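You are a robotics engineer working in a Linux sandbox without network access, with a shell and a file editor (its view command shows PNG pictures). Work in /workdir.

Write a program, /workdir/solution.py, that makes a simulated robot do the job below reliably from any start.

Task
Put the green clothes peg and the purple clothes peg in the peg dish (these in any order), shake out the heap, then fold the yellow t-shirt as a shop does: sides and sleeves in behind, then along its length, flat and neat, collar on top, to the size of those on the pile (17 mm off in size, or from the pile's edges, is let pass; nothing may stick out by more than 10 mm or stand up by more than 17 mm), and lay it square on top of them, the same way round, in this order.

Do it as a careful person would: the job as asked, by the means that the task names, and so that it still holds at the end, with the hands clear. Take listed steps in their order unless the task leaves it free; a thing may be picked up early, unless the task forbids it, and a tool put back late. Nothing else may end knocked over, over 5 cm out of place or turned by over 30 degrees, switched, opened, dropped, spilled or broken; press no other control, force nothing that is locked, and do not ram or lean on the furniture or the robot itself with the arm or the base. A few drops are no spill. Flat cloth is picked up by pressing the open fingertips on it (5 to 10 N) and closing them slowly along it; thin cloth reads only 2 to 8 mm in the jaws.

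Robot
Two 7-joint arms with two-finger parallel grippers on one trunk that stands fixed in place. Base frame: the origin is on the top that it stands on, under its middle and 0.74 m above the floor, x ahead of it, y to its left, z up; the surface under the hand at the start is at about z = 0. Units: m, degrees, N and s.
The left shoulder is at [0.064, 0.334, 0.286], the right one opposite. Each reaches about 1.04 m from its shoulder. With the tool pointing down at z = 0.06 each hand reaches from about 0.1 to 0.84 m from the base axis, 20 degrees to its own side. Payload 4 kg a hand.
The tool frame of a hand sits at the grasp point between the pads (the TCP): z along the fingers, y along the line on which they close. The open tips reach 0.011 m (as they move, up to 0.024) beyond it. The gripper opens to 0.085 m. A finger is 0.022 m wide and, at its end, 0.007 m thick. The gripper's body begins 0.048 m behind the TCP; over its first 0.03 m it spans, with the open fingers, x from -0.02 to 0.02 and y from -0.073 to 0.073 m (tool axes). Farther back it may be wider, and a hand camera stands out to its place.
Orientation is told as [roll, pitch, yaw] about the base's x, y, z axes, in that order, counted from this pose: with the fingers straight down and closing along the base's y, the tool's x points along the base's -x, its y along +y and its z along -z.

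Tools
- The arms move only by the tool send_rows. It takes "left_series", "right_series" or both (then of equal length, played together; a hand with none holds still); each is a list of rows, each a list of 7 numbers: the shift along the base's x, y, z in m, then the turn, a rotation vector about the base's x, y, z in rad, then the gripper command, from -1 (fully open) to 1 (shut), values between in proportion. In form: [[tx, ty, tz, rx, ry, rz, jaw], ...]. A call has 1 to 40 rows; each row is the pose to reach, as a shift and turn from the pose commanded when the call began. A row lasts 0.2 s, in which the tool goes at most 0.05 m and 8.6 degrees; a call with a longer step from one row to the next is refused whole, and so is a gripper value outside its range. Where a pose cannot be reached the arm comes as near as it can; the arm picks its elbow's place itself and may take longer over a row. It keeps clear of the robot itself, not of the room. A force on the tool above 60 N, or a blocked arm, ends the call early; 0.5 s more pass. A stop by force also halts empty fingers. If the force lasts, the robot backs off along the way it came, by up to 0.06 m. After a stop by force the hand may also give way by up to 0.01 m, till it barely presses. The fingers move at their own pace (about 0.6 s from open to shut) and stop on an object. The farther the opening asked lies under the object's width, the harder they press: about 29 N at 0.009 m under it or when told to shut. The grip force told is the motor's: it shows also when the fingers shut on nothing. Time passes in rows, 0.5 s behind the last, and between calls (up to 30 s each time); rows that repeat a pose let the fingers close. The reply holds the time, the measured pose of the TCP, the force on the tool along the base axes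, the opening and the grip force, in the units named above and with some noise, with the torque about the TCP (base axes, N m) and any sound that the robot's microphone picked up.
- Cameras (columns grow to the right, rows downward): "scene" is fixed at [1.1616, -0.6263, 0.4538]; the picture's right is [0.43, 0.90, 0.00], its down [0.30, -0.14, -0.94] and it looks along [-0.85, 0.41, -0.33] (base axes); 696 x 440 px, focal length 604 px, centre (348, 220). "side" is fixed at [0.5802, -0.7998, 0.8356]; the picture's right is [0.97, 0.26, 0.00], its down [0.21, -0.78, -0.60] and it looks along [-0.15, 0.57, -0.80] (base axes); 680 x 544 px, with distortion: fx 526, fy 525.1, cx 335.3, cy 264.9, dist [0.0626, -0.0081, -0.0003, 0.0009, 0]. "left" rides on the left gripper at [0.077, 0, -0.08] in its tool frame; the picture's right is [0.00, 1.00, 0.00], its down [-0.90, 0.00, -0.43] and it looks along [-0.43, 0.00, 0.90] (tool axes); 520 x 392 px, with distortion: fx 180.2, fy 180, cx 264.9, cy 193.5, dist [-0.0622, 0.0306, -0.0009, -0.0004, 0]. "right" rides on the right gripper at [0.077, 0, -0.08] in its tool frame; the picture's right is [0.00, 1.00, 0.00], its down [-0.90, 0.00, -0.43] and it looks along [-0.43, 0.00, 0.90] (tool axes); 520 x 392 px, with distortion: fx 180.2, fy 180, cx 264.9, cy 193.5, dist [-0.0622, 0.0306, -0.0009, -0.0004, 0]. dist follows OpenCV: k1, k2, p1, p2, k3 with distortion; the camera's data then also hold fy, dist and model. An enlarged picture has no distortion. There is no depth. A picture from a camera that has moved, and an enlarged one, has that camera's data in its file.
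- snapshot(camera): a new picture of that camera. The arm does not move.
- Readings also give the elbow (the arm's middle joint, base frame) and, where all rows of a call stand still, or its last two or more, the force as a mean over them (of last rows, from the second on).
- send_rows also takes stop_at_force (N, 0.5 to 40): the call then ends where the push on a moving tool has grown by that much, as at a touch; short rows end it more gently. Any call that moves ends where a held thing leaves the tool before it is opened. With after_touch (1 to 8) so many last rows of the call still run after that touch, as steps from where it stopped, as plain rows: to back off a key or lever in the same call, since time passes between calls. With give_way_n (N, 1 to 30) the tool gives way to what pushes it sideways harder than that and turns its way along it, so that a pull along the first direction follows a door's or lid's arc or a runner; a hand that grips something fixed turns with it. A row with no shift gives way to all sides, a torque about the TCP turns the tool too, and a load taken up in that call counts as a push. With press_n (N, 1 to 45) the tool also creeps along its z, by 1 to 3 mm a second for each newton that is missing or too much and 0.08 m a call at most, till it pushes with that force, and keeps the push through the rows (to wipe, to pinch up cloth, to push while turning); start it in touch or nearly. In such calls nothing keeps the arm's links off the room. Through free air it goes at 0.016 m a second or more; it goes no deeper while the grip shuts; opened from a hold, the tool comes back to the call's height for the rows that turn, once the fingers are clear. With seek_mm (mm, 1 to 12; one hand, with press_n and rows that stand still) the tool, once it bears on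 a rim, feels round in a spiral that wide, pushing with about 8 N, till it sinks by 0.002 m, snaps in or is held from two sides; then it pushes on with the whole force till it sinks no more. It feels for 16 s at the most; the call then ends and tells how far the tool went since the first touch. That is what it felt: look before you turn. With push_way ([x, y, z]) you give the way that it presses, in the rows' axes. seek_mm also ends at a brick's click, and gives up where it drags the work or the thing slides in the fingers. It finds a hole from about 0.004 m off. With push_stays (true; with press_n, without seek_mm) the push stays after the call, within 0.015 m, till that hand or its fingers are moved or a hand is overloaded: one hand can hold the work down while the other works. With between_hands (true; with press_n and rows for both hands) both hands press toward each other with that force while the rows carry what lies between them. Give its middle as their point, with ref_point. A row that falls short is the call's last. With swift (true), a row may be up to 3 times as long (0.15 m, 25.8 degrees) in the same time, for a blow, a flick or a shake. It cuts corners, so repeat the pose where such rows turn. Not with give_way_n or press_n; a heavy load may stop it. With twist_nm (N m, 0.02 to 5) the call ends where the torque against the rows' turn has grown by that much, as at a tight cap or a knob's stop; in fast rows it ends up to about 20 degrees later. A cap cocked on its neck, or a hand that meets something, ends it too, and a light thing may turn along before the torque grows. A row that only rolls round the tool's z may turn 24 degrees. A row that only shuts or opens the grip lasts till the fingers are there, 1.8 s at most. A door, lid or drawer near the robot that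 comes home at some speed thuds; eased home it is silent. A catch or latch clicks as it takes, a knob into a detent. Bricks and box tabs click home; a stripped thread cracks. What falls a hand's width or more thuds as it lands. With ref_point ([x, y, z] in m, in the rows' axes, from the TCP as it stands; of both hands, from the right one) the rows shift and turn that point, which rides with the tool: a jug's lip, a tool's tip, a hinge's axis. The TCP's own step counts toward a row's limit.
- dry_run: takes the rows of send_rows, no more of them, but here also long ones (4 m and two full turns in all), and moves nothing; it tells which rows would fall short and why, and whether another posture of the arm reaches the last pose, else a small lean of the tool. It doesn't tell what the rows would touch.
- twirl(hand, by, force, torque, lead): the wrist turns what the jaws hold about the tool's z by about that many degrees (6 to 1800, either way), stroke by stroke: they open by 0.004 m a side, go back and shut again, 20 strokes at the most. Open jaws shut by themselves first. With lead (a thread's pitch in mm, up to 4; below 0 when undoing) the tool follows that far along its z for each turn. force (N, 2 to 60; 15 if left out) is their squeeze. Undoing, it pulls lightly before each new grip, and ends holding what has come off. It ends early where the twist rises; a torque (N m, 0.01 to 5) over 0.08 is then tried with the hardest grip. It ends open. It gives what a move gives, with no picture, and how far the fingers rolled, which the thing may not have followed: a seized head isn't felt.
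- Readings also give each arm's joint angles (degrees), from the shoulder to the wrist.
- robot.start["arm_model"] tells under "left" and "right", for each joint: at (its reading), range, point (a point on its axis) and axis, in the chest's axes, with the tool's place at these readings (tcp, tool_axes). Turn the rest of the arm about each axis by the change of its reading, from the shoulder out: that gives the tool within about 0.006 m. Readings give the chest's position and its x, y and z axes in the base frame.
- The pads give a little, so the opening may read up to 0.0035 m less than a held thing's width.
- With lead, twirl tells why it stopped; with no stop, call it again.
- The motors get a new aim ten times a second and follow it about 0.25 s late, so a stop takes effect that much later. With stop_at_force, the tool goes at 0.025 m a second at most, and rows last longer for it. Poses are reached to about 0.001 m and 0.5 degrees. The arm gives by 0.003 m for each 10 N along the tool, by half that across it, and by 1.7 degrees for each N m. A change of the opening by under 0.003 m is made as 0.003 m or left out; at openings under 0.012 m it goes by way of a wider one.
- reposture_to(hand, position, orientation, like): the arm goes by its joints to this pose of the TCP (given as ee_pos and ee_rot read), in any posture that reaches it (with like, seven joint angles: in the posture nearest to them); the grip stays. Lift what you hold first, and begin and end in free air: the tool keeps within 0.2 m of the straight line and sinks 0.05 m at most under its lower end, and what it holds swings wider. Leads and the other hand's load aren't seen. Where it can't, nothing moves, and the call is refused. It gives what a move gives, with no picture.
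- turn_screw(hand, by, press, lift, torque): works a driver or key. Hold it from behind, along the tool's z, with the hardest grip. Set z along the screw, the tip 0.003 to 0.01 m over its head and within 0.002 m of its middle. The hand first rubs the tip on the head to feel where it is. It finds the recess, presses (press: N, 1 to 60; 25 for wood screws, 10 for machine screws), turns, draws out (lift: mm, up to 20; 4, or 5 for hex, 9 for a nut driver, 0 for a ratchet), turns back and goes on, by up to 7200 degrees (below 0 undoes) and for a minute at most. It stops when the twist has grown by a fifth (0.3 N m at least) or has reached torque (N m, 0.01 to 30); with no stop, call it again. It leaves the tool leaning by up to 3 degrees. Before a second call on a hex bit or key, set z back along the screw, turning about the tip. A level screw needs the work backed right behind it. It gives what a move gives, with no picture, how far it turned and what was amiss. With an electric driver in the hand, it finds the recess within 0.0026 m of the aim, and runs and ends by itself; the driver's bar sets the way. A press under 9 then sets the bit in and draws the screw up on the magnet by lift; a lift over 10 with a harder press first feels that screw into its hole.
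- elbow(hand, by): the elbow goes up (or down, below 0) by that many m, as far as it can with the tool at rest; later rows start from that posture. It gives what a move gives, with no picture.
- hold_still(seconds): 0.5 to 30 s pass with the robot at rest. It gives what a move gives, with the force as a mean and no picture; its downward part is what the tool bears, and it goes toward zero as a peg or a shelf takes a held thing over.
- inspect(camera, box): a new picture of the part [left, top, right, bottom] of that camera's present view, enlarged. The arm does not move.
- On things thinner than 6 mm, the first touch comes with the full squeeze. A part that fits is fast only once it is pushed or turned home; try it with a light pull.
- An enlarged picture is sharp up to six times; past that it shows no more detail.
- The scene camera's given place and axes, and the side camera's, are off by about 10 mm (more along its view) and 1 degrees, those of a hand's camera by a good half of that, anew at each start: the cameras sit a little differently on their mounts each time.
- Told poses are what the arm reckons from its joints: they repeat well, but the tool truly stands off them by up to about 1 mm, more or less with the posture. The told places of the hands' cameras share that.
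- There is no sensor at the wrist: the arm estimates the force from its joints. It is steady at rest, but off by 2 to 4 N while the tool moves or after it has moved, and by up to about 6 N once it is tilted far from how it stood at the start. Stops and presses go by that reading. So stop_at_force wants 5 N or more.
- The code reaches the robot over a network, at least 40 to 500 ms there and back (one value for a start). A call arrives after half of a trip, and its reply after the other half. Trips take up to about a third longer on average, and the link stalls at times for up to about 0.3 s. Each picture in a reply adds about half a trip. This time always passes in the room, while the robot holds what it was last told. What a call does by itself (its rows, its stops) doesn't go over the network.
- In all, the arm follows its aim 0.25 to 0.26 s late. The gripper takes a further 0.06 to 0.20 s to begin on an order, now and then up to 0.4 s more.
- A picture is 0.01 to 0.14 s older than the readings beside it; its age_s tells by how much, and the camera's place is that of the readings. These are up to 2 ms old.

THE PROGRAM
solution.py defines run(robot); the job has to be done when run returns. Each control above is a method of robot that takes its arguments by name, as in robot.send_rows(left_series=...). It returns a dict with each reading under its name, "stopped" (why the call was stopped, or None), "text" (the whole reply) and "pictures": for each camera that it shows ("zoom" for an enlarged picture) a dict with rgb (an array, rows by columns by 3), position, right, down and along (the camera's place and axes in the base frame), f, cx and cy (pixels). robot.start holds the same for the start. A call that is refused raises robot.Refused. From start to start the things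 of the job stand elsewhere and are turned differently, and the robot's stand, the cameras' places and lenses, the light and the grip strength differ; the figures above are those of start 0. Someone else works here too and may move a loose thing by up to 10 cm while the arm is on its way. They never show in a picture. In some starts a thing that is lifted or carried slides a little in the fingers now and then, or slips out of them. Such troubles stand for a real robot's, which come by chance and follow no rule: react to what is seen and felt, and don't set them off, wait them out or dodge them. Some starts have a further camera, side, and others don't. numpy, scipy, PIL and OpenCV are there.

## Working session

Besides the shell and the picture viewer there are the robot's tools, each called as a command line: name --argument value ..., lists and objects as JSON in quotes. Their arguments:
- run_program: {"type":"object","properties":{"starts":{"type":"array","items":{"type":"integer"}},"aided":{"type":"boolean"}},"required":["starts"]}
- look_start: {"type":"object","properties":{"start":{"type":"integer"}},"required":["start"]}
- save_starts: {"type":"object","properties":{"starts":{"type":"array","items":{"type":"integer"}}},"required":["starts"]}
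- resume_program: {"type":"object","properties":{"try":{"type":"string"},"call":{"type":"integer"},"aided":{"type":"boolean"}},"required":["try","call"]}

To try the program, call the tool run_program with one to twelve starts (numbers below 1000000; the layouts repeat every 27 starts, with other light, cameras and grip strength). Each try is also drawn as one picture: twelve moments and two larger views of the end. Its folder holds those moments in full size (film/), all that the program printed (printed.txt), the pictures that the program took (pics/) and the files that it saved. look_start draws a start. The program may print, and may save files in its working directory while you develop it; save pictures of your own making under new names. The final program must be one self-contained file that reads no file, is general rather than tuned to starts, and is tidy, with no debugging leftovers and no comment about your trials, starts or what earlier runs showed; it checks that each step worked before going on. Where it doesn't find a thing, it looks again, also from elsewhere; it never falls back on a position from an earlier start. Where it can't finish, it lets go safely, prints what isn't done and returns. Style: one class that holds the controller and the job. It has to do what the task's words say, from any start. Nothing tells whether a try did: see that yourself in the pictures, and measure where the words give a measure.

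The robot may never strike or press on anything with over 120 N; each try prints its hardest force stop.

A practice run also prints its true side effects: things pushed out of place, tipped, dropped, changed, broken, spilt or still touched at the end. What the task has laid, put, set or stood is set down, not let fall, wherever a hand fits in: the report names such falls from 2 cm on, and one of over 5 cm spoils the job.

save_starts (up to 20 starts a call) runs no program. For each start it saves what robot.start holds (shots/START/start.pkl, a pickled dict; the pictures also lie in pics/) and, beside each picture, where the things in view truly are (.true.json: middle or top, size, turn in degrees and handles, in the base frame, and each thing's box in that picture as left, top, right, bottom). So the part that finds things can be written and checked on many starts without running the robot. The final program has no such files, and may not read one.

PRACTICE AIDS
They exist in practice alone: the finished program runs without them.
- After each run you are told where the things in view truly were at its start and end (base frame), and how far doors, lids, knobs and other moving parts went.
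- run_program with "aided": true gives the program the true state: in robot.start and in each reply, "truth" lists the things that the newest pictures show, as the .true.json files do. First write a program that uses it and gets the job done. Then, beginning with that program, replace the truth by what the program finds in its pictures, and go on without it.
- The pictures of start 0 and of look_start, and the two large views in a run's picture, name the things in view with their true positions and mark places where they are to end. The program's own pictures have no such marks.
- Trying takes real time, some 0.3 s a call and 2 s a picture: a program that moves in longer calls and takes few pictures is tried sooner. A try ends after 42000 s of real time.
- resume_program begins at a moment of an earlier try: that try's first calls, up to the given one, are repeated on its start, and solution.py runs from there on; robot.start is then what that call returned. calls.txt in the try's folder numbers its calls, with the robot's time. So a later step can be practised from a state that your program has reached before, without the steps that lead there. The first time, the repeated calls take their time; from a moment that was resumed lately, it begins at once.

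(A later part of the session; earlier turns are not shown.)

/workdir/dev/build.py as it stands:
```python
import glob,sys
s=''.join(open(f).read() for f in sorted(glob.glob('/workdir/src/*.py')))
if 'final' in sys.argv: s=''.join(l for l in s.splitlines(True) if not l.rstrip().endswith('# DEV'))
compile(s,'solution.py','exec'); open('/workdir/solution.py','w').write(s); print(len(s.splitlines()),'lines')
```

View /workdir/view/cat.png

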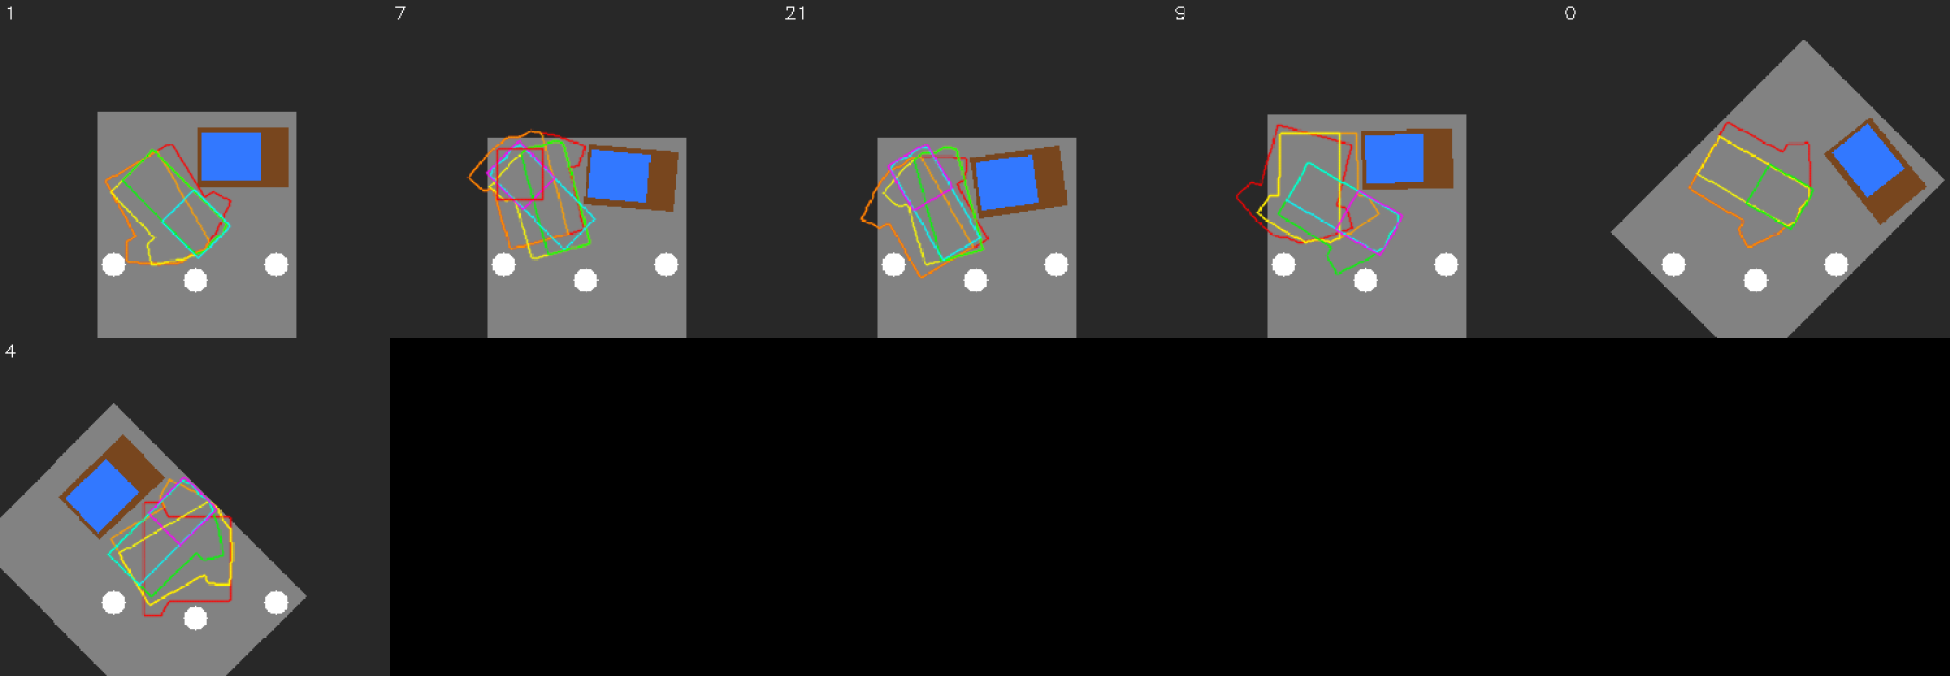

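```bash
cd /workdir; python3 dev/build.py; cp -r src src_016; cd dev; (OMP_NUM_THREADS=1 nohup sh -c "sed 's/Pool(2)/Pool(1)/' mock.py > mock1.py; python3 mock1.py 2 3 5 6 8 10 11 12 13 14 15 16 17 18 19 20 22 23 24 25 26" > /tmp/mock016.txt 2>&1 &)
```

```text
1476 lines
```

run_program --starts '[190,223,48,144,27,31]' --aided true

```text
start 190: the simulator could not run this start; take another

start 223: the program ran to its end; ended at 468 s after 279 calls; force stops 0; side effects: none; picture: runs/016_start223/film.png
truly, at the start (base frame, m): green clothes peg middle [0.285, -0.321, 0.018], turned 142.0 degrees; peg dish top [0.458, -0.322, 0.016], turned 175.0 degrees; purple clothes peg middle [0.356, -0.314, 0.021], turned -5.0 degrees; yellow t-shirt middle [0.302, 0.253, 0.032], its own corners (two of the hem, then the upper outer ends) [[0.296, 0.174, 0.001], [0.298, 0.247, 0.001], [0.407, 0.288, 0.001], [0.218, 0.209, 0.001]], the middle of its top edge [0.337, 0.333, 0.005], 21% lying open; peg dish middle [0.458, -0.322, 0.027], turned -5.0 degrees; folded blue t-shirt middle [0.417, -0.137, 0.043], turned -4.0 degrees; laundry board middle [0.411, -0.188, 0.006], turned -5.0 degrees; folded red t-shirt middle [0.42, -0.13, 0.022], turned -5.0 degrees
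truly, at the end (base frame, m): green clothes peg middle [0.458, -0.3, 0.022], turned 54.0 degrees; peg dish top [0.458, -0.322, 0.016], turned 174.0 degrees; purple clothes peg middle [0.457, -0.336, 0.025], turned -96.0 degrees; yellow t-shirt middle [0.417, -0.157, 0.066], its own corners (two of the hem, then the upper outer ends) [[0.36, -0.052, 0.055], [0.457, -0.059, 0.06], [0.372, -0.165, 0.067], [0.461, -0.123, 0.07]], the middle of its top edge [0.45, -0.041, 0.055], 27% lying open; peg dish middle [0.458, -0.322, 0.027], turned -6.0 degrees; folded blue t-shirt middle [0.417, -0.137, 0.043], turned -4.0 degrees; laundry board middle [0.411, -0.188, 0.006], turned -5.0 degrees; folded red t-shirt middle [0.42, -0.13, 0.022], turned -5.0 degrees
took 4505 s ....................................................................................................................................................................................................................................................................................................................................................................................................................................................................................................................................................................................................................................................................................................................................................................................................................................................................................................................................................................................................................................................................................................................................................................................................................................................................................................................................................

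start 48: the program ran to its end; ended at 506 s after 289 calls; force stops 0; side effects: none; picture: runs/016_start48/film.png
truly, at the start (base frame, m): green clothes peg middle [0.32, -0.32, 0.021], turned 8.0 degrees; peg dish top [0.47, -0.299, 0.016], turned -172.0 degrees; purple clothes peg middle [0.369, -0.313, 0.021], turned 8.0 degrees; yellow t-shirt middle [0.296, 0.228, 0.032], its own corners (two of the hem, then the upper outer ends) [[0.313, 0.151, 0.001], [0.294, 0.221, 0.001], [0.387, 0.292, 0.001], [0.229, 0.162, 0.001]], the middle of its top edge [0.306, 0.315, 0.005], 21% lying open; peg dish middle [0.47, -0.299, 0.027], turned 8.0 degrees; folded blue t-shirt middle [0.391, -0.127, 0.043], turned 9.0 degrees; laundry board middle [0.396, -0.178, 0.006], turned 8.0 degrees; folded red t-shirt middle [0.383, -0.118, 0.022], turned 7.0 degrees
truly, at the end (base frame, m): green clothes peg middle [0.471, -0.314, 0.025], turned -81.0 degrees; peg dish top [0.47, -0.297, 0.016], turned -173.0 degrees; purple clothes peg middle [0.469, -0.28, 0.025], turned 97.0 degrees; yellow t-shirt middle [0.393, -0.142, 0.067], its own corners (two of the hem, then the upper outer ends) [[0.341, -0.042, 0.055], [0.436, -0.056, 0.055], [0.325, -0.117, 0.071], [0.443, -0.104, 0.082]], the middle of its top edge [0.382, -0.028, 0.055], 26% lying open; peg dish middle [0.47, -0.297, 0.027], turned 7.0 degrees; folded blue t-shirt middle [0.391, -0.127, 0.043], turned 9.0 degrees; laundry board middle [0.396, -0.178, 0.006], turned 8.0 degrees; folded red t-shirt middle [0.383, -0.118, 0.022], turned 7.0 degrees
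took 5104 s ....................................................................................................................................................................................................................................................................................................................................................................................................................................................................................................................................................................................................................................................................................................................................................................................................................................................................................................................................................................................................................................................................................................................................................................................................................................................................................................................................................

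start 144: the program ran to its end; ended at 442 s after 260 calls; force stops 0; side effects: none; picture: runs/016_start144/film.png
truly, at the start (base frame, m): green clothes peg middle [0.394, -0.302, 0.021], turned 1.0 degrees; peg dish top [0.546, -0.3, 0.016], turned -179.0 degrees; purple clothes peg middle [0.444, -0.301, 0.021], turned 1.0 degrees; yellow t-shirt middle [0.475, 0.26, 0.032], its own corners (two of the hem, then the upper outer ends) [[0.455, 0.184, 0.001], [0.47, 0.255, 0.001], [0.584, 0.277, 0.001], [0.385, 0.232, 0.001]], the middle of its top edge [0.523, 0.333, 0.005], 21% lying open; peg dish middle [0.546, -0.3, 0.027], turned 1.0 degrees; folded blue t-shirt middle [0.488, -0.119, 0.043], turned 2.0 degrees; laundry board middle [0.487, -0.171, 0.006], turned 1.0 degrees; folded red t-shirt middle [0.486, -0.111, 0.022], turned 0.0 degrees
truly, at the end (base frame, m): green clothes peg middle [0.545, -0.313, 0.025], turned -88.0 degrees; peg dish top [0.545, -0.297, 0.016], turned -180.0 degrees; purple clothes peg middle [0.548, -0.28, 0.025], turned 89.0 degrees; yellow t-shirt middle [0.489, -0.139, 0.066], its own corners (two of the hem, then the upper outer ends) [[0.453, -0.047, 0.06], [0.536, -0.043, 0.059], [0.445, -0.128, 0.071], [0.543, -0.13, 0.066]], the middle of its top edge [0.476, -0.015, 0.055], 27% lying open; peg dish middle [0.545, -0.297, 0.027], turned 0.0 degrees; folded blue t-shirt middle [0.488, -0.119, 0.043], turned 2.0 degrees; laundry board middle [0.487, -0.171, 0.006], turned 1.0 degrees; folded red t-shirt middle [0.486, -0.111, 0.022], turned 0.0 degrees
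took 4355 s ....................................................................................................................................................................................................................................................................................................................................................................................................................................................................................................................................................................................................................................................................................................................................................................................................................................................................................................................................................................................................................................................................................................................................................................................................................................................................................................................................................

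start 27: the program ran to its end; ended at 503 s after 252 calls; force stops 0; side effects: none; picture: runs/016_start27/film.png
truly, at the start (base frame, m): green clothes peg middle [0.28, -0.494, 0.021], turned -51.0 degrees; peg dish top [0.375, -0.613, 0.016], turned 129.0 degrees; purple clothes peg middle [0.311, -0.533, 0.021], turned -51.0 degrees; yellow t-shirt middle [0.709, -0.103, 0.032], its own corners (two of the hem, then the upper outer ends) [[0.66, -0.165, 0.001], [0.702, -0.106, 0.001], [0.816, -0.132, 0.001], [0.615, -0.093, 0.001]], the middle of its top edge [0.782, -0.056, 0.005], 20% lying open; peg dish middle [0.375, -0.613, 0.027], turned -51.0 degrees
truly, at the end (base frame, m): green clothes peg middle [0.387, -0.605, 0.025], turned -144.0 degrees; peg dish top [0.372, -0.614, 0.016], turned 129.0 degrees; purple clothes peg middle [0.362, -0.625, 0.025], turned -141.0 degrees; yellow t-shirt middle [0.468, -0.474, 0.067], its own corners (two of the hem, then the upper outer ends) [[0.512, -0.389, 0.055], [0.588, -0.448, 0.056], [0.481, -0.415, 0.078], [0.516, -0.486, 0.059]], the middle of its top edge [0.558, -0.402, 0.055], 26% lying open; folded blue t-shirt middle [0.482, -0.457, 0.043], turned -51.0 degrees; folded red t-shirt middle [0.49, -0.455, 0.022], turned -52.0 degrees; laundry board middle [0.441, -0.487, 0.006], turned -51.0 degrees
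took 4435 s ....................................................................................................................................................................................................................................................................................................................................................................................................................................................................................................................................................................................................................................................................................................................................................................................................................................................................................................................................................................................................................................................................................................................................................................................................................................................................................................................................................

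start 31: the program ran to its end; ended at 616 s after 303 calls; force stops 0; side effects: none; picture: runs/016_start31/film.png
truly, at the start (base frame, m): green clothes peg middle [0.551, 0.18, 0.021], turned 44.0 degrees; peg dish top [0.662, 0.253, 0.016], turned 43.0 degrees; purple clothes peg middle [0.587, 0.215, 0.021], turned 44.0 degrees; yellow t-shirt middle [0.213, 0.629, 0.032], its own corners (two of the hem, then the upper outer ends) [[0.256, 0.563, 0.001], [0.213, 0.622, 0.001], [0.274, 0.721, 0.001], [0.174, 0.543, 0.001]], the middle of its top edge [0.191, 0.714, 0.005], 21% lying open; folded blue t-shirt middle [0.494, 0.378, 0.043], turned 45.0 degrees; folded red t-shirt middle [0.488, 0.382, 0.022], turned 44.0 degrees; laundry board middle [0.528, 0.339, 0.006], turned 44.0 degrees
truly, at the end (base frame, m): green clothes peg middle [0.673, 0.241, 0.025], turned 135.0 degrees; peg dish top [0.661, 0.254, 0.016], turned 43.0 degrees; purple clothes peg middle [0.652, 0.265, 0.025], turned 133.0 degrees; yellow t-shirt middle [0.516, 0.366, 0.066], its own corners (two of the hem, then the upper outer ends) [[0.424, 0.408, 0.056], [0.524, 0.448, 0.061], [0.505, 0.363, 0.066], [0.55, 0.433, 0.07]], the middle of its top edge [0.412, 0.45, 0.055], 29% lying open; folded blue t-shirt middle [0.494, 0.378, 0.043], turned 45.0 degrees; folded red t-shirt middle [0.488, 0.382, 0.022], turned 44.0 degrees; laundry board middle [0.528, 0.339, 0.006], turned 44.0 degrees; peg dish middle [0.661, 0.254, 0.027], turned -137.0 degrees
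took 6280 s ....................................................................................................................................................................................................................................................................................................................................................................................................................................................................................................................................................................................................................................................................................................................................................................................................................................................................................................................................................................................................................................................................................................................................................................................................................................................................................................................................................
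```

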